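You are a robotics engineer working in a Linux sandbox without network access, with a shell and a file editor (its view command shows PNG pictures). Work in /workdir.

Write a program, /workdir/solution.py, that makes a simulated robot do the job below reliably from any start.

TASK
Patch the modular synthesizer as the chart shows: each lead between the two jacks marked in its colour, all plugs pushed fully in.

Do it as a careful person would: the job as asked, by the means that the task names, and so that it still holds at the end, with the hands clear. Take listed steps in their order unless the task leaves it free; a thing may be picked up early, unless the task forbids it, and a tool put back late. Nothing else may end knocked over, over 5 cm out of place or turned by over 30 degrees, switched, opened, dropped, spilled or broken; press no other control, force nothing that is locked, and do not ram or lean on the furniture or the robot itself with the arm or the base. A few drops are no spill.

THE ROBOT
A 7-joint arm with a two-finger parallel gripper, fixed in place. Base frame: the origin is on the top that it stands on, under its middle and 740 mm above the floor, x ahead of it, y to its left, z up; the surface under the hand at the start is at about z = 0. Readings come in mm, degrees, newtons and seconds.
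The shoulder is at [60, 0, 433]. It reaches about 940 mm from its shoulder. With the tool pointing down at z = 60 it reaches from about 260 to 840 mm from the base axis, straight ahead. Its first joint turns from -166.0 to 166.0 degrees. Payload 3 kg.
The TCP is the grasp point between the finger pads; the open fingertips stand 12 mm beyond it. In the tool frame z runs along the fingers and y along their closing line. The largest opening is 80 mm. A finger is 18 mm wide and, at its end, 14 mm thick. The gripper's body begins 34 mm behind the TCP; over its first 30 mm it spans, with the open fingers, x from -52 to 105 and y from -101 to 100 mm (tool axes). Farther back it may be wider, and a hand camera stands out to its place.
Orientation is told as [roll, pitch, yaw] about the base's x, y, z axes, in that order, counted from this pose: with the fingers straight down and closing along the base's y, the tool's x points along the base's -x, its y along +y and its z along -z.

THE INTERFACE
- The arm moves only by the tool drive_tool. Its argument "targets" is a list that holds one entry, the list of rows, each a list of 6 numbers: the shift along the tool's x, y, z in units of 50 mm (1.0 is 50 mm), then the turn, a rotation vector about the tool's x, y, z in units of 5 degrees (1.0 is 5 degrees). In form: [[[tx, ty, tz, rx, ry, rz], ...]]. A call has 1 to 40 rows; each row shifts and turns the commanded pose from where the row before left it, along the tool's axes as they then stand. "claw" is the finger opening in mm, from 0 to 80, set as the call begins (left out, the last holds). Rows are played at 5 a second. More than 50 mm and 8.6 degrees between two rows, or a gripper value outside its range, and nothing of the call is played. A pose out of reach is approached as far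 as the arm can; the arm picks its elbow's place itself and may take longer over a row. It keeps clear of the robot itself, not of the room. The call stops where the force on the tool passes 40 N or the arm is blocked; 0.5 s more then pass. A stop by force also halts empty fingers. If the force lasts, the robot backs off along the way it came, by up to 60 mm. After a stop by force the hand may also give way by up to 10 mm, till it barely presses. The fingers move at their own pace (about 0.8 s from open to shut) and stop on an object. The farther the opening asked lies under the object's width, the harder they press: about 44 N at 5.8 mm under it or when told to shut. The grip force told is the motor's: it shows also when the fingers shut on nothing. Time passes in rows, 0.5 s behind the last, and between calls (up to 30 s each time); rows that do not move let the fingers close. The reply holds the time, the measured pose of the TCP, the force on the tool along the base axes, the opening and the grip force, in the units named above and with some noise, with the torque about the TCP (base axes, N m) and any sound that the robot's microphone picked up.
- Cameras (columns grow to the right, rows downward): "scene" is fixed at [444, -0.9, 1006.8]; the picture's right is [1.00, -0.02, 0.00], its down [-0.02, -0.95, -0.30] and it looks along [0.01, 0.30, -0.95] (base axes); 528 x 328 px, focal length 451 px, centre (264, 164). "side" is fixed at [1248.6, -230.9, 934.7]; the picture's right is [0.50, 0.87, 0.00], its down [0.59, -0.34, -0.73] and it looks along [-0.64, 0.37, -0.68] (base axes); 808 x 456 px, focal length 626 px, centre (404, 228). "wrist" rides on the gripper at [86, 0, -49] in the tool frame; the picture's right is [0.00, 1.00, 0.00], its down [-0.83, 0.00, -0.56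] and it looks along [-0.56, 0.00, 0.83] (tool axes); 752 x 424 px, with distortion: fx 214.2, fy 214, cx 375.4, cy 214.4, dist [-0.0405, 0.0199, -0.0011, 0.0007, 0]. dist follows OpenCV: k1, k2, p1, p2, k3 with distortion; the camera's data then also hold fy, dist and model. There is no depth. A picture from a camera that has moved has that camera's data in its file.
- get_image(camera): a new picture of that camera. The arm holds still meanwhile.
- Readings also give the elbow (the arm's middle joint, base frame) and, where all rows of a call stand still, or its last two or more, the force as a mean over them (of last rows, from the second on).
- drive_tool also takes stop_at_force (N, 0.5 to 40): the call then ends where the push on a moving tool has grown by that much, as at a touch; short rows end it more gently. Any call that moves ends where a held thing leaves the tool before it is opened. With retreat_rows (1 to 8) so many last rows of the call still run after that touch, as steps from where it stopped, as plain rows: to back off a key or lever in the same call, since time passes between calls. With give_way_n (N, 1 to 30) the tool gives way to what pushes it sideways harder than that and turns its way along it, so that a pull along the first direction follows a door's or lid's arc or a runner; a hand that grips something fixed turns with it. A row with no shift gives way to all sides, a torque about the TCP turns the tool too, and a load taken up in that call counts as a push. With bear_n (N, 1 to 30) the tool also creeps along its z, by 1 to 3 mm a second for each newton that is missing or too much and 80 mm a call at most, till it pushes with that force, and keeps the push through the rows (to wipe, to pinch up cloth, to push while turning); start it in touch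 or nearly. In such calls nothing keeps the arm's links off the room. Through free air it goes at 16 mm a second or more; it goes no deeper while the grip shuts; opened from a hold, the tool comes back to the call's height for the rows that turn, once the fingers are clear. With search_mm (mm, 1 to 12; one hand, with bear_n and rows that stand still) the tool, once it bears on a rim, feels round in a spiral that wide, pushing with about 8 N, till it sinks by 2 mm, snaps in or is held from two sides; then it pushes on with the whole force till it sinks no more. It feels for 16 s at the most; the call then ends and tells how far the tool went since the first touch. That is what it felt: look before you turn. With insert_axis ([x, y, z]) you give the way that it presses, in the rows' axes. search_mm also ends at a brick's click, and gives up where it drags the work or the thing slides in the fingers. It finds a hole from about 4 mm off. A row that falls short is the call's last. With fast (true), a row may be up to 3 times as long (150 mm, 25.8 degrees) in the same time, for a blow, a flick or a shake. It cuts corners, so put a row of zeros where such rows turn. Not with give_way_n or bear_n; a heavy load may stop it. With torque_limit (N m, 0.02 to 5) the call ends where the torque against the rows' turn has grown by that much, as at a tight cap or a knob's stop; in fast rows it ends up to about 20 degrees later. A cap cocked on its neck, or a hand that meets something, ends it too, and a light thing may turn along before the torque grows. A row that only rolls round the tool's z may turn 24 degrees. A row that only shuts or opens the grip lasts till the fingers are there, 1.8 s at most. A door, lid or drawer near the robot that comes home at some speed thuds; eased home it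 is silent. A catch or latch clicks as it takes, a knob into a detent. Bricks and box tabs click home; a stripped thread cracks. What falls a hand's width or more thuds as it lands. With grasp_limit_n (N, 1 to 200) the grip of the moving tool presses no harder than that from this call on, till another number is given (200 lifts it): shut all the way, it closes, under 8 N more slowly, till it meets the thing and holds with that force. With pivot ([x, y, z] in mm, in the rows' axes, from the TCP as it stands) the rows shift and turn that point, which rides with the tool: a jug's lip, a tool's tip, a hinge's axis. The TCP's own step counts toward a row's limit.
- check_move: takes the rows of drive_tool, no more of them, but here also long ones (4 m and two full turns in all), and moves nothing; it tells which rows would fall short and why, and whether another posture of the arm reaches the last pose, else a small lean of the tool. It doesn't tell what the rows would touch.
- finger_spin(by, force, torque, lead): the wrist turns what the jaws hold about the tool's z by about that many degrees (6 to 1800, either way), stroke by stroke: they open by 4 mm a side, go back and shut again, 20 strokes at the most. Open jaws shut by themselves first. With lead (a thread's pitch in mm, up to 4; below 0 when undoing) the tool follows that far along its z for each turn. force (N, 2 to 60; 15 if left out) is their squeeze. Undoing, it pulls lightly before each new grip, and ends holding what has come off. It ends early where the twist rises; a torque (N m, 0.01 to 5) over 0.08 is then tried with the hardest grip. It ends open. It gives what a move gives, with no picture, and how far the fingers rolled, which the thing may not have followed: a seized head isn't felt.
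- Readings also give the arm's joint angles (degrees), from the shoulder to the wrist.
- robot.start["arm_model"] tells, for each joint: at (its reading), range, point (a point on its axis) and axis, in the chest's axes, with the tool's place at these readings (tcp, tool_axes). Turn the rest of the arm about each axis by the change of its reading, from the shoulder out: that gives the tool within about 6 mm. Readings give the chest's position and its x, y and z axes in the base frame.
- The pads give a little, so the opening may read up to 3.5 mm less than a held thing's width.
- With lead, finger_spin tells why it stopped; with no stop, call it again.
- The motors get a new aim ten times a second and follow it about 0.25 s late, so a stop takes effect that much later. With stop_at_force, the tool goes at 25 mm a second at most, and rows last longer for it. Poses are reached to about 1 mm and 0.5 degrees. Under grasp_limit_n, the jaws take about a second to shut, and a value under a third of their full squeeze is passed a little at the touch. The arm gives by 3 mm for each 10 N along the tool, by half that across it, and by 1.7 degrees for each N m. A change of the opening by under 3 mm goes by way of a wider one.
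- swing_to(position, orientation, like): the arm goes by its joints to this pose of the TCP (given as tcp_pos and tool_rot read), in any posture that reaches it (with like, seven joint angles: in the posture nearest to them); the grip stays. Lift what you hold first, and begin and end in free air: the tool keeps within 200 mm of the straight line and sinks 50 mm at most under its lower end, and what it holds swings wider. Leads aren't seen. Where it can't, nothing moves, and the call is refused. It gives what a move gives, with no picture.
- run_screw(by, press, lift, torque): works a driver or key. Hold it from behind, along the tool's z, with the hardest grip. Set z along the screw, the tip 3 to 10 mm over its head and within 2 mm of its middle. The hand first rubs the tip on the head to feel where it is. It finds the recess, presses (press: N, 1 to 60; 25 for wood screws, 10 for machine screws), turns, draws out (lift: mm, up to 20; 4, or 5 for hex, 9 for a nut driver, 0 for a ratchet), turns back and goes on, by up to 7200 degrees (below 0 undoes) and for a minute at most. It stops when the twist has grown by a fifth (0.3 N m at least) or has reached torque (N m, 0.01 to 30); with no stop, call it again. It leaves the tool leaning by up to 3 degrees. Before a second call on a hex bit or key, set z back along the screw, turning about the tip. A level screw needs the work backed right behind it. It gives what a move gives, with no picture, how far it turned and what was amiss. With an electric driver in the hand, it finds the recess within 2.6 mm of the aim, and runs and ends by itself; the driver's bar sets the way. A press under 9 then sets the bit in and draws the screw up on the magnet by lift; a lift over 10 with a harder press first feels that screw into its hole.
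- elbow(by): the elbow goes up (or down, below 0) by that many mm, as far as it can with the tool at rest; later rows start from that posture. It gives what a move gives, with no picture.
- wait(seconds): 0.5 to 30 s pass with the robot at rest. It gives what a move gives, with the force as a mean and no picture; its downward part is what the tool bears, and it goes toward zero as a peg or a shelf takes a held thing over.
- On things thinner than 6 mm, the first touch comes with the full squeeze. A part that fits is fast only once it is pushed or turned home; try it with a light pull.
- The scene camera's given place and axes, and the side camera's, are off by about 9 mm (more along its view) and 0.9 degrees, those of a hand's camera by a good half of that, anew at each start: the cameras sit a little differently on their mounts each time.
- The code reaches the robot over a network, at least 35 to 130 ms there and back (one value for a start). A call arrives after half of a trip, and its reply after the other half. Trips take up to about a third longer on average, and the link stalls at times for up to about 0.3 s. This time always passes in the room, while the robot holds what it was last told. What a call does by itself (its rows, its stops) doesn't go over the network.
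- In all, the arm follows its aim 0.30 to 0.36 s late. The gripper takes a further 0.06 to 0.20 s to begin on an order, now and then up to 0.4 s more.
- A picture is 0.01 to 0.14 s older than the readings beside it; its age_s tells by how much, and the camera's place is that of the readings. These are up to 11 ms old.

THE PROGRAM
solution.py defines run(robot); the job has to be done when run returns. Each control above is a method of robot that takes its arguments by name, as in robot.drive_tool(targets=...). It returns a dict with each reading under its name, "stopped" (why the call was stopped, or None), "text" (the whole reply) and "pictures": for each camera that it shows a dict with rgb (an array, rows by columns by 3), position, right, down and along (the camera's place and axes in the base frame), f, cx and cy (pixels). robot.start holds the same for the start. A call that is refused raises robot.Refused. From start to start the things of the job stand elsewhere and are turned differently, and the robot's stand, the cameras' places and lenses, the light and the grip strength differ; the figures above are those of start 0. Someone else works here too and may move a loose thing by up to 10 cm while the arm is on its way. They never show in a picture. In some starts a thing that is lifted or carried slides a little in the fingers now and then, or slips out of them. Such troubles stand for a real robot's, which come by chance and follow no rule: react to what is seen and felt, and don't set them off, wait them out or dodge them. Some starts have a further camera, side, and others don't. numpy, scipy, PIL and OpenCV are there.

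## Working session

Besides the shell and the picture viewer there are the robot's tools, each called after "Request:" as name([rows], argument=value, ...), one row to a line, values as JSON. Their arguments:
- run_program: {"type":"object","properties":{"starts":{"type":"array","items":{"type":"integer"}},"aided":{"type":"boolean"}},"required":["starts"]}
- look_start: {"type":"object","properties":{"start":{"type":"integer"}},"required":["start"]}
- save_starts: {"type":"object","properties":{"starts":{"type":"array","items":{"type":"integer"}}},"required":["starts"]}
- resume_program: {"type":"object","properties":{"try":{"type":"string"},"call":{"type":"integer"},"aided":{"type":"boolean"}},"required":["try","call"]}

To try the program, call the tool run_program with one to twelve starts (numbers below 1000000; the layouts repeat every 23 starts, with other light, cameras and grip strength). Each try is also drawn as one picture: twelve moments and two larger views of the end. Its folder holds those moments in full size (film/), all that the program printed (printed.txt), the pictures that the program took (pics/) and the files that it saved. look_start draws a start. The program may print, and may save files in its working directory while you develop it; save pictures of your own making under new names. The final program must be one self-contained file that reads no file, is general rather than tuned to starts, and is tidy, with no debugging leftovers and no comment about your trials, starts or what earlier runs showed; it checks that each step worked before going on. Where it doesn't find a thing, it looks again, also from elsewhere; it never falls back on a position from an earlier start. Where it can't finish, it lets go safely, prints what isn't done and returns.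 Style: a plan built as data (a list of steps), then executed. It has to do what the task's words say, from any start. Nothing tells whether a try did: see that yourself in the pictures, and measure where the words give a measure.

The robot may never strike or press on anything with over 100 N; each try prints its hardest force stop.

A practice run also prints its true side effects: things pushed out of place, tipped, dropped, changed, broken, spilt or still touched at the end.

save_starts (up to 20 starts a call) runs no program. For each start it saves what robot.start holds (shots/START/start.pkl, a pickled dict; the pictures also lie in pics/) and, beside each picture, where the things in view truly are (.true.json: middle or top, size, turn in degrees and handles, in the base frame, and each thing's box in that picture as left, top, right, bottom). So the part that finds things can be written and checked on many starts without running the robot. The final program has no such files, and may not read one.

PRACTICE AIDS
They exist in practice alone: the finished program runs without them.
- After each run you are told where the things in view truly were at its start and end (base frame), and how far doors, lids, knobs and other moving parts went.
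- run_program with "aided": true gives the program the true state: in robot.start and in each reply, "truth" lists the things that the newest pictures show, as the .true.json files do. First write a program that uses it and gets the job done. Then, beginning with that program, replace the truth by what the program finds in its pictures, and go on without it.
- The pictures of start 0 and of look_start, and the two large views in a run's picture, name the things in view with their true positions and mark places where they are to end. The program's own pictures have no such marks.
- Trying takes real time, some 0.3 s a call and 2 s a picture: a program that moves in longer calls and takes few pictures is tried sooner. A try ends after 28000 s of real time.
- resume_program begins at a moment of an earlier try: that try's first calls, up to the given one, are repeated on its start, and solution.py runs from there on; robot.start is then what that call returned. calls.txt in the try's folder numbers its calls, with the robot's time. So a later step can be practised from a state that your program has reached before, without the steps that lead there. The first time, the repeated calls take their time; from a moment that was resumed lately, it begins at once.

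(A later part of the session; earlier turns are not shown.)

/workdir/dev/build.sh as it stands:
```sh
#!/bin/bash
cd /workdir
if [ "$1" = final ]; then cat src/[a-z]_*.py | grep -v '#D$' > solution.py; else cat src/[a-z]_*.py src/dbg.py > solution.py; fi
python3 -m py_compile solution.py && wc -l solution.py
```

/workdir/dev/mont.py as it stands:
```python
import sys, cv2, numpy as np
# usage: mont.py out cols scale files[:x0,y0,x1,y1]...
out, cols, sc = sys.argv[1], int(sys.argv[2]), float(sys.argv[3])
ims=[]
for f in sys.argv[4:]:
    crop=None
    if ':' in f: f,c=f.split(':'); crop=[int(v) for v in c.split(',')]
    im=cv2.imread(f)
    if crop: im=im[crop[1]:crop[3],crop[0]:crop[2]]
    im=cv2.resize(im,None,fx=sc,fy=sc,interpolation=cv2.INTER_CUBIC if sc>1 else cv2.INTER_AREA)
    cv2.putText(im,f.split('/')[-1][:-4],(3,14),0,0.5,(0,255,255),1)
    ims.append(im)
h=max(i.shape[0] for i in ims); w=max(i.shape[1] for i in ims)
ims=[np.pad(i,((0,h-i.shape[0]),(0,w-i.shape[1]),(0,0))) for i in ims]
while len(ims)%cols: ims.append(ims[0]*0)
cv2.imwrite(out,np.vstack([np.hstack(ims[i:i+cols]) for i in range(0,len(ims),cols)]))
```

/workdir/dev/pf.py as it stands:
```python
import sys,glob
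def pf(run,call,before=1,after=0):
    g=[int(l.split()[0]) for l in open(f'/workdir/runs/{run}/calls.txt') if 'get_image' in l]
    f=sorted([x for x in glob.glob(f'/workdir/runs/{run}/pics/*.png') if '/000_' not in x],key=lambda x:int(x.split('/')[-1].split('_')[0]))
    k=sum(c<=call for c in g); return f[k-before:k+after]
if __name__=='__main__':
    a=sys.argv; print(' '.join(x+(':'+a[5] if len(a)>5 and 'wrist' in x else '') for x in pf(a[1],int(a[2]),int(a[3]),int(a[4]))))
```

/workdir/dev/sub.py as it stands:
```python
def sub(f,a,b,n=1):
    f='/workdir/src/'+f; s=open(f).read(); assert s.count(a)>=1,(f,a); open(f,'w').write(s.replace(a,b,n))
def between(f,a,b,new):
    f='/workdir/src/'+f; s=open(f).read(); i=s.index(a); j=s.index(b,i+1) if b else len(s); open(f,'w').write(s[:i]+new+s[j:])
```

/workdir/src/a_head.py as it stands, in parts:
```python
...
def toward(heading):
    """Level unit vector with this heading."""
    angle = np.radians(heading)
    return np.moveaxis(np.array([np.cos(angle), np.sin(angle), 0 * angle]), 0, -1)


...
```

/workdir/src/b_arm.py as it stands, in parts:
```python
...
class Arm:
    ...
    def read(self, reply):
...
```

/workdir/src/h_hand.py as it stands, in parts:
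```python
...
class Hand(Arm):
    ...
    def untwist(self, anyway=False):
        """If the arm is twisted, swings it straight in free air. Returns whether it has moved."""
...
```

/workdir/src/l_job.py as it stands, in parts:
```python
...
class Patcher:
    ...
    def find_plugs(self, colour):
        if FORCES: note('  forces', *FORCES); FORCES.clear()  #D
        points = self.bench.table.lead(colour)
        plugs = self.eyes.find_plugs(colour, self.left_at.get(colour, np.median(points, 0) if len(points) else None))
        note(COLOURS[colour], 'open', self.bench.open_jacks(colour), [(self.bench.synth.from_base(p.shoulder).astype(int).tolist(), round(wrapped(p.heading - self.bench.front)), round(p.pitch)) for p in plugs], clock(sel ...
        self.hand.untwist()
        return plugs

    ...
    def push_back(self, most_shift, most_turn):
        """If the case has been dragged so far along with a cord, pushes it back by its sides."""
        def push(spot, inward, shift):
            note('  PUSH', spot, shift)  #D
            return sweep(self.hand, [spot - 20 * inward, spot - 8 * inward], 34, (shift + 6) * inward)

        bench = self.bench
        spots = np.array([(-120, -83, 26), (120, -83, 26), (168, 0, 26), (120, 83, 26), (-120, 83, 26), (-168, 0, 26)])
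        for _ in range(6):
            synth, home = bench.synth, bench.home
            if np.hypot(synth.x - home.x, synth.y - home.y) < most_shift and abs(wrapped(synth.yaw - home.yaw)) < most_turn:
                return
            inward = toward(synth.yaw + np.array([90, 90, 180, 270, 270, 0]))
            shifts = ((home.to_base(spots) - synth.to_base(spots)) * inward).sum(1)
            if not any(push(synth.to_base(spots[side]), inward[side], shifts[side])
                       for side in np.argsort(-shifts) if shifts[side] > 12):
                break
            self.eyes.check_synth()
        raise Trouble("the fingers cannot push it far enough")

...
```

```bash
cd /workdir && for s in 85 89 64 3; do echo "--- $s"; grep -v -E "^== [a-dfhs]$" runs/036_start$s/log.txt | sed 's/the force on the tool changed.*as the tool got/ASKED/' | cut -c1-170; done
```

```text
--- 85
calibrate [ 274.  -302.7  -91.7] [-3.2 -0.6  3.  -0.4  0.1  0.8 -0.   0.4  0.2] 1.00
patch {0: [0, 2], 1: [1, 4], 2: [3, 6], 3: [5, 7]}
== push
  PUSH [ 353.5 -425.    26. ] 56.76315203722528
  SWEEP 0 0 180 6.500425040892487 [12.7 -3.9  5.4] None [75.1, -54.6, -144.8, 123.1, -74.7, 29.1, -9.7]
  synth moved [-33.1   3.4 -10.8] 0.83
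  PUSH [ 277.2 -135.2   26. ] 26.394940591102767
  SWEEP 0 20 240 5.196833310584874 [ 2.1 10.4  0.4] None [94.2, -46.4, -143.1, 154.4, -116.4, 48.6, 1.0]
  synth moved [ -5.8 -20.9  -0.7] 0.71
== back
== push
  PUSH [ 126.9 -418.    26. ] 59.6202583522987
   FORCE STOP 59 stopped in row 16: the force on the tool passed its limit at 40 N (the readings are from a {'stop_at_force': 34}
  SWEEP 0 0 150 46.916312850188866 [-1.9 -0.1  0.1] stopped in row 16: the force on the tool passed its limit at 40 N (the readings are from after the stop); the commande
  synth moved [ 8.  -2.   3.4] 0.79
  PUSH [ 141.  -426.3   26. ] 44.91455505840488
   FORCE STOP 69 stopped in row 18: the force on the tool passed its limit at 40 N (the readings are from a {'stop_at_force': 34}
  SWEEP 0 0 165 25.321267686415297 [ 0.3  0.6 -0.2] stopped in row 18: the force on the tool passed its limit at 40 N (the readings are from after the stop); the commande
  synth moved [10.  -1.6  4.2] 0.84
  PUSH [ 158.8 -435.    26. ] 27.172129363811155
  SWEEP 0 0 165 8.978950234272348 [ 0.2 -0.4  0.4] stopped in row 18: ASKED [41.4, -64.9, -131.2, 128.7, -93.3, 42.6, -3.3]
  synth moved [11.  -0.9  4.5] 0.49
  PUSH [ 260.8 -492.5   26. ] 22.100298849108015
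  SWEEP 0 0 75 6.430676404725076 [ -1.9 -13.   -0.9] None [68.9, -56.7, -143.9, 118.5, -72.0, 31.4, 84.5]
  synth moved [ 0.5 18.7 -1.3] 0.87
== home
END [] t=180 call=96 cpu 6
--- 89
calibrate [409.1  63.7 -57.5] [-8.3  2.6  3.3 -0.  -0.2 -0.  -0.1  0.1  0.3] 0.96
patch {0: [0, 2], 1: [1, 4], 2: [3, 6], 3: [5, 7]}
== push
  PUSH [543.6   7.2  25.3] 56.76315203722533
  SWEEP 0 0 210 6.480201435417422 [12.5  6.7  6.7] None [2.4, 41.0, -0.8, 137.7, 21.3, 1.6, -49.1]
  synth moved [-27.3 -14.8 -12.5] 0.64
  PUSH [324.4 206.8  26. ] 26.38860831193328
  SWEEP 0 0 105 5.885890070453552 [-5.  13.1 -0.4] None [28.9, 39.8, 10.9, 154.6, 26.9, -15.4, 85.2]
  synth moved [  5.8 -18.5  -0.8] 0.66
== back
== push
  PUSH [ 348.6 -110.2   26. ] 61.25929619817934
  SWEEP 0 0 15 26.19922899638277 [-0.2  0.3  0.8] stopped in row 23: ASKED [-11.0, 40.6, -13.4, 152.7, -36.4, -15.6, -181.1]
  synth moved [18.4  7.2  7.9] 0.67
  PUSH [ 386.8 -107.    26. ] 26.367535941083684
   FORCE STOP 69 stopped in row 15: the force on the tool passed its limit at 40 N (the readings are from a {'stop_at_force': 34}
  SWEEP 0 0 15 16.34377064568474 [-4.1 -1.1  4.4] stopped in row 15: the force on the tool passed its limit at 40 N (the readings are from after the stop); the commanded 
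  synth moved [4.6 1.9 2.1] 0.48
  PUSH [ 492.6 -107.2   26. ] 22.133788845481877
  SWEEP 0 0 105 5.103397105898076 [  5.4 -11.5  -1.6] None [-134.2, -58.7, 136.5, 131.0, 92.0, 36.5, 2.1]
  synth moved [-8.8 17.4 -1. ] 0.64
== home
END [] t=167 call=85 cpu 6
--- 64
calibrate [ 221.3 -303.7  -88.2] [  2.5   9.2 -10.8   0.8   0.3  -0.3  -0.4  -0.5   0.3] 0.96
patch {0: [0, 2], 1: [1, 4], 2: [3, 6], 3: [5, 7]}
== push
  PUSH [ 308.  -421.1   26. ] 56.76315203722522
  SWEEP 0 0 180 5.333154633607504 [11.3 -3.1  3.4] None [-69.5, 42.0, 1.5, 133.7, -17.3, 4.7, -51.2]
  synth moved [-25.2   5.1 -13.7] 0.64
  PUSH [ 231.  -134.3   26. ] 31.214432102857725
  SWEEP 20 20 210 5.027687529776629 [ 0.5  9.5 -7.2] None [-51.2, 31.4, 3.3, 156.9, -99.6, 21.1, 22.8]
  synth moved [ -4.8 -28.   -0.6] 0.67
== back
== push
  PUSH [  84.2 -425.7   26. ] 56.57137110061684
  SWEEP 0 0 165 3.805879365025708 [-9.8 -0.7  4.7] None [-81.8, 41.3, 0.6, 137.9, -3.1, 1.0, -63.3]
  synth moved [28.5  2.7 14.6] 0.67
  PUSH [ 225.9 -491.8   26. ] 20.145923831449146
  SWEEP 0 0 75 4.026729816890096 [ -3.1 -11.1   0.1] None [-66.3, 44.2, -2.5, 127.3, 13.6, 8.8, 23.0]
  synth moved [ 0.3 21.6 -1.6] 0.64
== home
END [] t=142 call=75 cpu 6
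--- 3
calibrate [ 267.2 -294.9  -80.7] [-3.2  0.4  4.5 -0.   0.4  0.1  0.   1.  -0.1] 0.99
patch {0: [0, 2], 1: [1, 4], 2: [3, 6], 3: [5, 7]}
== push
  PUSH [ 368.5 -399.9   26. ] 56.76315203722523
  SWEEP 42 0 165 3.575880526703375 [ 6.4 -6.9 -2.3] None [-65.4, 36.0, 4.6, 134.4, -16.9, 9.9, -30.2]
  synth moved [-16.4  -0.7  -6.4] 0.91
  PUSH [ 242.2 -127.8   26. ] 29.153082443003722
  SWEEP 20 20 225 5.146139587850255 [-1.4 11.9 -0.3] None [-50.5, 31.7, 7.1, 156.3, -106.3, 24.2, 18.6]
  synth moved [  5.6 -29.3  -0.7] 0.92
== back
== push
  PUSH [ 262.9 -492.7   26. ] 30.772083181100232
  SWEEP 0 0 75 3.4659827014849505 [ -1.3 -10.2  -3.2] None [-63.9, 44.8, -1.6, 126.5, 7.1, 8.7, 32.5]
  synth moved [ 1.1 28.2 -0.9] 0.77
== home
END [] t=115 call=65 cpu 6
```

```bash
cd /workdir && cat > /tmp/e.py <<'E'
exec(open('/workdir/dev/sub.py').read())
sub('l_job.py','inward], 34, (shift','inward], 25, (shift')
sub('l_job.py','''            inward = toward(synth.yaw''','''            self.hand.untwist()
            inward = toward(synth.yaw''')
E
python3 /tmp/e.py && dev/build.sh
```

```text
2140 solution.py
```

Request:
run_program(starts=[100,101,102,103,104,105,106,107,108,109,110,111])

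```text
start 100: the program ran to its end; ended at 1101 s after 670 calls; force stops 0; side effects: none; picture: runs/037_start100/film.png
truly, at the start (base frame, mm): yellow patch lead middle [319.0, 217.0, 2.0]; yellow plug middle [283.0, 105.0, 5.0], turned 172.0 degrees; yellow plug middle [323.0, 100.0, 5.0], turned 172.0 degrees; blue patch lead middle [650.0, 196.0, 2.0]; blue plug middle [694.0, 87.0, 5.0], turned -148.0 degrees; blue plug middle [728.0, 108.0, 5.0], turned -148.0 degrees; red patch lead middle [154.0, 377.0, 2.0]; red plug middle [154.0, 273.0, 5.0], turned -165.0 degrees; red plug middle [192.0, 283.0, 5.0], turned -165.0 degrees; green patch lead middle [630.0, 326.0, 3.0]; green plug middle [650.0, 209.0, 5.0], turned -163.0 degrees; green plug middle [694.0, 228.0, 5.0], turned -157.0 degrees; patch chart middle [319.0, 528.0, 133.0], turned 1.0 degrees; modular synthesizer middle [449.0, 259.0, 34.0], turned -9.0 degrees
truly, at the end (base frame, mm): yellow patch lead middle [390.0, 203.0, 73.0]; yellow plug middle [390.0, 219.0, 63.0], turned 17.0 degrees; yellow plug middle [321.0, 229.0, 63.0], turned -126.0 degrees; blue patch lead middle [380.0, 267.0, 100.0]; blue plug middle [460.0, 209.0, 63.0], turned -141.0 degrees; blue plug middle [356.0, 224.0, 63.0], turned 115.0 degrees; red patch lead middle [500.0, 237.0, 92.0]; red plug middle [529.0, 199.0, 63.0], turned 82.0 degrees; red plug middle [425.0, 214.0, 63.0], turned 172.0 degrees; green patch lead middle [561.0, 236.0, 95.0]; green plug middle [563.0, 194.0, 63.0], turned 43.0 degrees; green plug middle [494.0, 204.0, 63.0], turned 176.0 degrees; modular synthesizer middle [449.0, 257.0, 34.0], turned -8.0 degrees
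All leads are patched.

start 101: the program ran to its end; ended at 1294 s after 783 calls; force stops 0; side effects: none; picture: runs/037_start101/film.png
truly, at the start (base frame, mm): yellow patch lead middle [216.0, 322.0, 2.0]; yellow plug middle [194.0, 207.0, 5.0], turned 179.0 degrees; yellow plug middle [234.0, 206.0, 5.0], turned 179.0 degrees; blue patch lead middle [624.0, 234.0, 2.0]; blue plug middle [652.0, 120.0, 5.0], turned -156.0 degrees; blue plug middle [689.0, 136.0, 5.0], turned -156.0 degrees; red patch lead middle [100.0, 381.0, 2.0]; red plug middle [108.0, 264.0, 5.0], turned -166.0 degrees; red plug middle [147.0, 273.0, 5.0], turned -166.0 degrees; green patch lead middle [618.0, 237.0, 5.0]; green plug middle [536.0, 150.0, 5.0], turned 165.0 degrees; green plug middle [575.0, 140.0, 5.0], turned 165.0 degrees; modular synthesizer middle [433.0, 293.0, 34.0], turned -1.0 degrees
truly, at the end (base frame, mm): yellow patch lead middle [391.0, 242.0, 79.0]; yellow plug middle [379.0, 247.0, 63.0], turned 41.0 degrees; yellow plug middle [309.0, 250.0, 63.0], turned -46.0 degrees; blue patch lead middle [367.0, 291.0, 86.0]; blue plug middle [344.0, 249.0, 63.0], turned 114.0 degrees; blue plug middle [449.0, 244.0, 63.0], turned 170.0 degrees; red patch lead middle [494.0, 265.0, 99.0]; red plug middle [519.0, 241.0, 63.0], turned -61.0 degrees; red plug middle [414.0, 246.0, 63.0], turned -178.0 degrees; green patch lead middle [480.0, 253.0, 85.0]; green plug middle [484.0, 243.0, 63.0], turned -13.0 degrees; green plug middle [554.0, 240.0, 63.0], turned 165.0 degrees; modular synthesizer middle [433.0, 291.0, 34.0], turned -3.0 degrees
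All leads are patched.

start 102: the program ran to its end; ended at 1047 s after 601 calls; force stops 0; side effects: none; picture: runs/037_start102/film.png
truly, at the start (base frame, mm): yellow patch lead middle [170.0, 274.0, 2.0]; yellow plug middle [171.0, 157.0, 5.0], turned -170.0 degrees; yellow plug middle [210.0, 164.0, 5.0], turned -170.0 degrees; blue patch lead middle [644.0, 241.0, 4.0]; blue plug middle [670.0, 124.0, 5.0], turned -162.0 degrees; blue plug middle [701.0, 143.0, 5.0], turned -161.0 degrees; red patch lead middle [215.0, 189.0, 3.0]; red plug middle [193.0, 77.0, 5.0], turned 171.0 degrees; red plug middle [233.0, 71.0, 5.0], turned 171.0 degrees; green patch lead middle [594.0, 186.0, 2.0]; green plug middle [508.0, 106.0, 5.0], turned 143.0 degrees; green plug middle [540.0, 82.0, 5.0], turned 143.0 degrees; modular synthesizer middle [400.0, 306.0, 34.0], turned -6.0 degrees; patch chart middle [372.0, 572.0, 133.0], turned -5.0 degrees
truly, at the end (base frame, mm): yellow patch lead middle [323.0, 259.0, 83.0]; yellow plug middle [343.0, 266.0, 63.0], turned 113.0 degrees; yellow plug middle [273.0, 273.0, 63.0], turned -5.0 degrees; blue patch lead middle [373.0, 330.0, 85.0]; blue plug middle [412.0, 259.0, 63.0], turned -28.0 degrees; blue plug middle [308.0, 269.0, 63.0], turned 176.0 degrees; red patch lead middle [376.0, 252.0, 71.0]; red plug middle [378.0, 262.0, 63.0], turned 165.0 degrees; red plug middle [482.0, 252.0, 63.0], turned -106.0 degrees; green patch lead middle [494.0, 318.0, 107.0]; green plug middle [517.0, 248.0, 63.0], turned 66.0 degrees; green plug middle [447.0, 255.0, 63.0], turned 177.0 degrees
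All leads are patched.

start 103: the program ran to its end; ended at 1079 s after 643 calls; force stops 0; side effects: none; picture: runs/037_start103/film.png
truly, at the start (base frame, mm): yellow patch lead middle [168.0, 379.0, 2.0]; yellow plug middle [249.0, 294.0, 5.0], turned -147.0 degrees; blue patch lead middle [712.0, 212.0, 2.0]; blue plug middle [677.0, 100.0, 5.0], turned 172.0 degrees; blue plug middle [716.0, 95.0, 5.0], turned 172.0 degrees; red patch lead middle [151.0, 208.0, 2.0]; red plug middle [175.0, 93.0, 5.0], turned -158.0 degrees; red plug middle [212.0, 108.0, 5.0], turned -158.0 degrees; green patch lead middle [563.0, 196.0, 2.0]; green plug middle [556.0, 79.0, 5.0], turned -174.0 degrees; green plug middle [596.0, 83.0, 5.0], turned -174.0 degrees; modular synthesizer middle [456.0, 258.0, 34.0], turned -11.0 degrees; patch chart middle [344.0, 589.0, 133.0], turned -4.0 degrees
truly, at the end (base frame, mm): yellow patch lead middle [342.0, 207.0, 62.0]; yellow plug middle [390.0, 219.0, 63.0], turned -108.0 degrees; yellow plug middle [322.0, 236.0, 63.0], turned -174.0 degrees; blue patch lead middle [392.0, 201.0, 75.0]; blue plug middle [356.0, 227.0, 63.0], turned 178.0 degrees; blue plug middle [458.0, 202.0, 63.0], turned -73.0 degrees; red patch lead middle [511.0, 160.0, 101.0]; red plug middle [424.0, 210.0, 63.0], turned -64.0 degrees; red plug middle [525.0, 184.0, 63.0], turned -21.0 degrees; green patch lead middle [521.0, 172.0, 68.0]; green plug middle [559.0, 176.0, 63.0], turned 56.0 degrees; green plug middle [492.0, 193.0, 63.0], turned 15.0 degrees
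All leads are patched.

start 104: the program ran to its end; ended at 915 s after 530 calls; force stops 0; side effects: none; picture: runs/037_start104/film.png
truly, at the start (base frame, mm): yellow patch lead middle [306.0, 242.0, 2.0]; yellow plug middle [293.0, 152.0, 5.0], turned 146.0 degrees; yellow plug middle [326.0, 129.0, 5.0], turned 146.0 degrees; blue patch lead middle [725.0, 359.0, 2.0]; blue plug middle [760.0, 247.0, 5.0], turned -153.0 degrees; blue plug middle [796.0, 265.0, 5.0], turned -153.0 degrees; red patch lead middle [138.0, 206.0, 2.0]; red plug middle [168.0, 93.0, 5.0], turned -155.0 degrees; red plug middle [205.0, 110.0, 5.0], turned -155.0 degrees; green patch lead middle [634.0, 254.0, 3.0]; green plug middle [607.0, 140.0, 5.0], turned 177.0 degrees; green plug middle [647.0, 138.0, 5.0], turned 177.0 degrees; modular synthesizer middle [452.0, 344.0, 34.0], turned 19.0 degrees; patch chart middle [462.0, 608.0, 133.0], turned 1.0 degrees
truly, at the end (base frame, mm): yellow patch lead middle [346.0, 237.0, 64.0]; yellow plug middle [417.0, 282.0, 63.0], turned -153.0 degrees; yellow plug middle [350.0, 259.0, 63.0], turned -153.0 degrees; blue patch lead middle [391.0, 295.0, 90.0]; blue plug middle [384.0, 270.0, 63.0], turned -163.0 degrees; blue plug middle [483.0, 304.0, 64.0], turned 62.0 degrees; red patch lead middle [501.0, 293.0, 81.0]; red plug middle [550.0, 326.0, 63.0], turned 101.0 degrees; red plug middle [450.0, 293.0, 63.0], turned -170.0 degrees; green patch lead middle [542.0, 298.0, 58.0]; green plug middle [517.0, 315.0, 63.0], turned -148.0 degrees; green plug middle [583.0, 338.0, 63.0], turned -120.0 degrees; modular synthesizer middle [452.0, 342.0, 34.0], turned 19.0 degrees
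All leads are patched.

start 105: the program ran to its end; ended at 1082 s after 634 calls; force stops 0; side effects: none; picture: runs/037_start105/film.png
truly, at the start (base frame, mm): yellow patch lead middle [376.0, -51.0, 2.0]; yellow plug middle [264.0, -84.0, 5.0], turned 116.0 degrees; yellow plug middle [281.0, -120.0, 5.0], turned 116.0 degrees; blue patch lead middle [672.0, -330.0, 2.0]; blue plug middle [567.0, -384.0, 5.0], turned 153.0 degrees; blue plug middle [603.0, -402.0, 5.0], turned 153.0 degrees; red patch lead middle [338.0, 37.0, 2.0]; red plug middle [221.0, 30.0, 5.0], turned 103.0 degrees; red plug middle [230.0, -9.0, 5.0], turned 103.0 degrees; green patch lead middle [760.0, -189.0, 2.0]; green plug middle [669.0, -263.0, 5.0], turned 139.0 degrees; green plug middle [699.0, -289.0, 5.0], turned 139.0 degrees; modular synthesizer middle [535.0, -106.0, 34.0], turned -64.0 degrees
truly, at the end (base frame, mm): yellow patch lead middle [497.0, -79.0, 95.0]; yellow plug middle [458.0, -103.0, 63.0], turned 42.0 degrees; yellow plug middle [419.0, -44.0, 63.0], turned 155.0 degrees; blue patch lead middle [513.0, -164.0, 89.0]; blue plug middle [439.0, -74.0, 63.0], turned 124.0 degrees; blue plug middle [497.0, -161.0, 63.0], turned 46.0 degrees; red patch lead middle [500.0, -203.0, 66.0]; red plug middle [478.0, -132.0, 63.0], turned 124.0 degrees; red plug middle [536.0, -219.0, 63.0], turned 153.0 degrees; green patch lead middle [518.0, -222.0, 73.0]; green plug middle [555.0, -248.0, 63.0], turned -29.0 degrees; green plug middle [516.0, -190.0, 63.0], turned 128.0 degrees; modular synthesizer middle [526.0, -121.0, 34.0], turned -56.0 degrees
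All leads are patched.

start 106: the program ran to its end; ended at 806 s after 517 calls; force stops 1, the hardest at 40 N; side effects: none; picture: runs/037_start106/film.png
truly, at the start (base frame, mm): yellow patch lead middle [186.0, 184.0, 2.0]; yellow plug middle [220.0, 72.0, 5.0], turned -153.0 degrees; yellow plug middle [256.0, 90.0, 5.0], turned -153.0 degrees; blue patch lead middle [699.0, 432.0, 2.0]; blue plug middle [668.0, 319.0, 5.0], turned 174.0 degrees; blue plug middle [707.0, 315.0, 5.0], turned 174.0 degrees; red patch lead middle [121.0, 439.0, 2.0]; red plug middle [38.0, 356.0, 5.0], turned 145.0 degrees; red plug middle [71.0, 333.0, 5.0], turned 145.0 degrees; green patch lead middle [615.0, 272.0, 2.0]; green plug middle [547.0, 181.0, 5.0], turned 146.0 degrees; green plug middle [580.0, 158.0, 5.0], turned 146.0 degrees; modular synthesizer middle [390.0, 312.0, 34.0], turned -6.0 degrees
truly, at the end (base frame, mm): yellow patch lead middle [255.0, 263.0, 64.0]; yellow plug middle [263.0, 278.0, 63.0], turned -160.0 degrees; yellow plug middle [333.0, 271.0, 63.0], turned -72.0 degrees; blue patch lead middle [360.0, 325.0, 85.0]; blue plug middle [403.0, 264.0, 63.0], turned -50.0 degrees; blue plug middle [298.0, 275.0, 63.0], turned -164.0 degrees; red patch lead middle [391.0, 304.0, 103.0]; red plug middle [368.0, 268.0, 63.0], turned 179.0 degrees; red plug middle [472.0, 257.0, 63.0], turned 19.0 degrees; green patch lead middle [482.0, 307.0, 91.0]; green plug middle [507.0, 254.0, 63.0], turned -50.0 degrees; green plug middle [437.0, 261.0, 63.0], turned 179.0 degrees
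All leads are patched.

start 107: the program ran to its end; ended at 1316 s after 663 calls; force stops 0; side effects: none; picture: runs/037_start107/film.png
truly, at the start (base frame, mm): yellow patch lead middle [288.0, 220.0, 2.0]; yellow plug middle [317.0, 107.0, 5.0], turned -156.0 degrees; yellow plug middle [353.0, 123.0, 5.0], turned -156.0 degrees; blue patch lead middle [737.0, 265.0, 2.0]; blue plug middle [743.0, 145.0, 5.0], turned -156.0 degrees; blue plug middle [779.0, 162.0, 5.0], turned -156.0 degrees; red patch lead middle [205.0, 274.0, 2.0]; red plug middle [185.0, 158.0, 5.0], turned -180.0 degrees; red plug middle [225.0, 159.0, 5.0], turned -180.0 degrees; green patch lead middle [669.0, 438.0, 2.0]; green plug middle [661.0, 320.0, 5.0], turned -173.0 degrees; green plug middle [700.0, 326.0, 5.0], turned -173.0 degrees
truly, at the end (base frame, mm): yellow patch lead middle [297.0, 269.0, 74.0]; yellow plug middle [318.0, 263.0, 63.0], turned -19.0 degrees; yellow plug middle [388.0, 262.0, 63.0], turned 49.0 degrees; blue patch lead middle [737.0, 265.0, 2.0]; blue plug middle [743.0, 145.0, 5.0], turned -156.0 degrees; blue plug middle [779.0, 162.0, 5.0], turned -156.0 degrees; red patch lead middle [455.0, 278.0, 69.0]; red plug middle [370.0, 225.0, 21.0], turned 152.0 degrees; red plug middle [396.0, 224.0, 21.0], turned 31.0 degrees; green patch lead middle [666.0, 438.0, 2.0]; green plug middle [661.0, 320.0, 5.0], turned -173.0 degrees; green plug middle [700.0, 327.0, 5.0], turned -171.0 degrees; modular synthesizer middle [441.0, 307.0, 34.0], turned -1.0 degrees
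Could not plug the red lead into jack 4: the lead cannot be taken anywhere.

start 108: the program ran to its end; ended at 1254 s after 746 calls; force stops 0; side effects: none; picture: runs/037_start108/film.png
truly, at the start (base frame, mm): yellow patch lead middle [206.0, -120.0, 2.0]; yellow plug middle [100.0, -170.0, 5.0], turned 125.0 degrees; yellow plug middle [123.0, -203.0, 5.0], turned 125.0 degrees; blue patch lead middle [270.0, -550.0, 2.0]; blue plug middle [155.0, -575.0, 5.0], turned 112.0 degrees; blue plug middle [170.0, -612.0, 5.0], turned 112.0 degrees; red patch lead middle [342.0, 89.0, 2.0]; red plug middle [225.0, 77.0, 5.0], turned 106.0 degrees; red plug middle [236.0, 38.0, 5.0], turned 106.0 degrees; green patch lead middle [170.0, -488.0, 2.0]; green plug middle [68.0, -430.0, 5.0], turned 70.0 degrees; green plug middle [55.0, -468.0, 5.0], turned 70.0 degrees; patch chart middle [531.0, -222.0, 133.0], turned -86.0 degrees; modular synthesizer middle [274.0, -302.0, 34.0], turned -92.0 degrees
truly, at the end (base frame, mm): yellow patch lead middle [257.0, -170.0, 73.0]; yellow plug middle [280.0, -165.0, 63.0], turned -73.0 degrees; yellow plug middle [265.0, -234.0, 63.0], turned -24.0 degrees; blue patch lead middle [291.0, -221.0, 81.0]; blue plug middle [250.0, -302.0, 63.0], turned -119.0 degrees; blue plug middle [273.0, -200.0, 63.0], turned -160.0 degrees; red patch lead middle [300.0, -342.0, 93.0]; red plug middle [257.0, -268.0, 63.0], turned 83.0 degrees; red plug middle [235.0, -371.0, 63.0], turned 92.0 degrees; green patch lead middle [302.0, -389.0, 92.0]; green plug middle [243.0, -336.0, 63.0], turned 82.0 degrees; green plug middle [227.0, -405.0, 63.0], turned 140.0 degrees
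All leads are patched.

start 109: the program ran to its end; ended at 37 s after 27 calls; force stops 0; side effects: none; picture: runs/037_start109/film.png
truly, at the start (base frame, mm): yellow patch lead middle [249.0, 179.0, 12.0]; yellow plug middle [154.0, 112.0, 5.0], turned 156.0 degrees; yellow plug middle [189.0, 95.0, 5.0], turned 156.0 degrees; blue patch lead middle [545.0, 223.0, 2.0]; blue plug middle [507.0, 112.0, 5.0], turned 171.0 degrees; blue plug middle [546.0, 106.0, 5.0], turned 171.0 degrees; red patch lead middle [72.0, 393.0, 2.0]; red plug middle [-14.0, 314.0, 5.0], turned 143.0 degrees; red plug middle [17.0, 289.0, 5.0], turned 143.0 degrees; green patch lead middle [407.0, 233.0, 2.0]; green plug middle [381.0, 119.0, 5.0], turned 178.0 degrees; green plug middle [422.0, 117.0, 5.0], turned 177.0 degrees; modular synthesizer middle [297.0, 299.0, 34.0], turned 15.0 degrees; patch chart middle [411.0, 550.0, 133.0], turned 8.0 degrees
truly, at the end (base frame, mm): yellow patch lead middle [249.0, 179.0, 12.0]; yellow plug middle [154.0, 112.0, 5.0], turned 156.0 degrees; yellow plug middle [189.0, 95.0, 5.0], turned 156.0 degrees; blue patch lead middle [545.0, 223.0, 2.0]; blue plug middle [507.0, 112.0, 5.0], turned 171.0 degrees; blue plug middle [546.0, 106.0, 5.0], turned 171.0 degrees; red patch lead middle [72.0, 393.0, 2.0]; red plug middle [-14.0, 314.0, 5.0], turned 143.0 degrees; red plug middle [17.0, 289.0, 5.0], turned 143.0 degrees; green patch lead middle [407.0, 233.0, 2.0]; green plug middle [381.0, 119.0, 5.0], turned 178.0 degrees; green plug middle [422.0, 117.0, 5.0], turned 177.0 degrees; patch chart middle [411.0, 550.0, 133.0], turned 8.0 degrees; modular synthesizer middle [297.0, 299.0, 34.0], turned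 15.0 degrees; brown block middle [760.0, 392.0, 60.0], turned 4.0 degrees; teal block middle [760.0, 302.0, 45.0], turned -1.0 degrees
Could not read the chart: the chart could not be read.
Not done: no lead is plugged in.

start 110: the program ran to its end; ended at 1190 s after 694 calls; force stops 1, the hardest at 40 N; side effects: none; picture: runs/037_start110/film.png
truly, at the start (base frame, mm): yellow patch lead middle [171.0, -188.0, 2.0]; yellow plug middle [66.0, -135.0, 5.0], turned 73.0 degrees; yellow plug middle [55.0, -173.0, 5.0], turned 73.0 degrees; blue patch lead middle [154.0, -597.0, 2.0]; blue plug middle [39.0, -566.0, 5.0], turned 91.0 degrees; blue plug middle [39.0, -606.0, 5.0], turned 91.0 degrees; red patch lead middle [357.0, -2.0, 2.0]; red plug middle [240.0, 7.0, 5.0], turned 96.0 degrees; red plug middle [244.0, -32.0, 5.0], turned 96.0 degrees; green patch lead middle [247.0, -515.0, 2.0]; green plug middle [130.0, -527.0, 5.0], turned 106.0 degrees; green plug middle [141.0, -566.0, 5.0], turned 106.0 degrees; modular synthesizer middle [221.0, -304.0, 34.0], turned -89.0 degrees
truly, at the end (base frame, mm): yellow patch lead middle [110.0, -270.0, 58.0]; yellow plug middle [140.0, -280.0, 63.0], turned 56.0 degrees; yellow plug middle [123.0, -212.0, 63.0], turned 69.0 degrees; blue patch lead middle [211.0, -288.0, 96.0]; blue plug middle [157.0, -348.0, 63.0], turned -82.0 degrees; blue plug middle [131.0, -246.0, 63.0], turned 114.0 degrees; red patch lead middle [126.0, -349.0, 67.0]; red plug middle [148.0, -314.0, 63.0], turned 103.0 degrees; red plug middle [174.0, -416.0, 63.0], turned -117.0 degrees; green patch lead middle [242.0, -396.0, 114.0]; green plug middle [165.0, -382.0, 63.0], turned 115.0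 degrees; green plug middle [182.0, -450.0, 63.0], turned 172.0 degrees; modular synthesizer middle [197.0, -320.0, 34.0], turned -76.0 degrees
All leads are patched.

start 111: the program ran to its end; ended at 1348 s after 770 calls; force stops 0; side effects: none; picture: runs/037_start111/film.png
truly, at the start (base frame, mm): yellow patch lead middle [312.0, 225.0, 2.0]; yellow plug middle [254.0, 123.0, 5.0], turned 160.0 degrees; yellow plug middle [291.0, 110.0, 5.0], turned 160.0 degrees; blue patch lead middle [656.0, 227.0, 2.0]; blue plug middle [684.0, 113.0, 5.0], turned -156.0 degrees; blue plug middle [721.0, 129.0, 5.0], turned -156.0 degrees; red patch lead middle [222.0, 199.0, 2.0]; red plug middle [156.0, 102.0, 5.0], turned 155.0 degrees; red plug middle [192.0, 85.0, 5.0], turned 155.0 degrees; green patch lead middle [602.0, 190.0, 4.0]; green plug middle [593.0, 73.0, 5.0], turned -144.0 degrees; green plug middle [626.0, 97.0, 5.0], turned -144.0 degrees; modular synthesizer middle [436.0, 260.0, 34.0], turned -3.0 degrees; patch chart middle [543.0, 581.0, 133.0], turned 2.0 degrees
truly, at the end (base frame, mm): yellow patch lead middle [396.0, 222.0, 93.0]; yellow plug middle [383.0, 212.0, 63.0], turned 80.0 degrees; yellow plug middle [313.0, 213.0, 63.0], turned 129.0 degrees; blue patch lead middle [425.0, 258.0, 92.0]; blue plug middle [453.0, 210.0, 63.0], turned 8.0 degrees; blue plug middle [348.0, 213.0, 63.0], turned 176.0 degrees; red patch lead middle [463.0, 267.0, 82.0]; red plug middle [418.0, 211.0, 63.0], turned 140.0 degrees; red plug middle [523.0, 208.0, 63.0], turned -176.0 degrees; green patch lead middle [525.0, 198.0, 72.0]; green plug middle [558.0, 207.0, 63.0], turned 11.0 degrees; green plug middle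 [488.0, 209.0, 63.0], turned 150.0 degrees; modular synthesizer middle [437.0, 256.0, 34.0], turned -1.0 degrees
All leads are patched.
```

```bash
cd /workdir; cat runs/037_start109/log.txt | cut -c1-200; grep -h "FORCE STOP" -B3 -A3 runs/037_start1{06,10}/log.txt | cut -c1-200; ls runs/037_start109/pics | grep png; python3 dev/mont.py v/a.png 2 1.2 $(python3 dev/pf.py 037_start109 8 1 0) $(python3 dev/pf.py 037_start109 27 3 0)
```

```text
== find the synthesizer
== find the chart
== measure the panel
calibrate [295.1 297.3  16.9] [ -6.7 -35.3 -14.    0.1   0.5  -2.    0.9 -10.3 -33. ] 0.67
== read the chart
FAILED read the chart the chart could not be read
END [] t=37 call=27 cpu 4
== plug the yellow lead into jack 1
yellow open [0, 2] [([-141, -261, 6], 32, -2), ([-108, -240, 7], 33, -4)] t=48 call=39 map01
  grasp yellow plug [-116. -228.    8.] turn 180 tilt 18 litter 6
   FORCE STOP 46 stopped in row 9: the force on the tool passed its limit at 40 N (the readings are from af {'stop_at_force': 2.5}
  taken at [-1.1 -0.5  0. ] z 14.5 width 8.1
  track [[335.0, -299.0], [167.0, -207.0], [-0.0, -300.0]] cost 0
yellow open [0, 2] [([-17, -314, 6], -55, 0), ([366, -245, 4], 84, 0)] t=111 call=67 map02
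--
== plug the red lead into jack 7
red open [6] [([-146, 117, 7], -116, 0)] t=875 call=530 map16
  grasp red plug [-140.  114.    8.] turn 180 tilt 35 litter 6
   FORCE STOP 535 stopped in row 12: the force on the tool passed its limit at 40 N (the readings are from a {'stop_at_force': 2.5}
  taken at [-0.5 -0.1 -0.1] z 15.2 width 8.1
  spot [-131. -268.] 18 -90 280 cost 45
  untwist [ 284.3 -163.5   96. ] [-12.2, 20.9, -13.3, 160.1, -105.6, 30.3, 3.1] 891.5
000_scene.png
000_side.png
000_wrist.png
003_wrist.png
007_wrist.png
010_wrist.png
014_wrist.png
017_wrist.png
021_wrist.png
025_wrist.png
028_wrist.png
031_wrist.png
```

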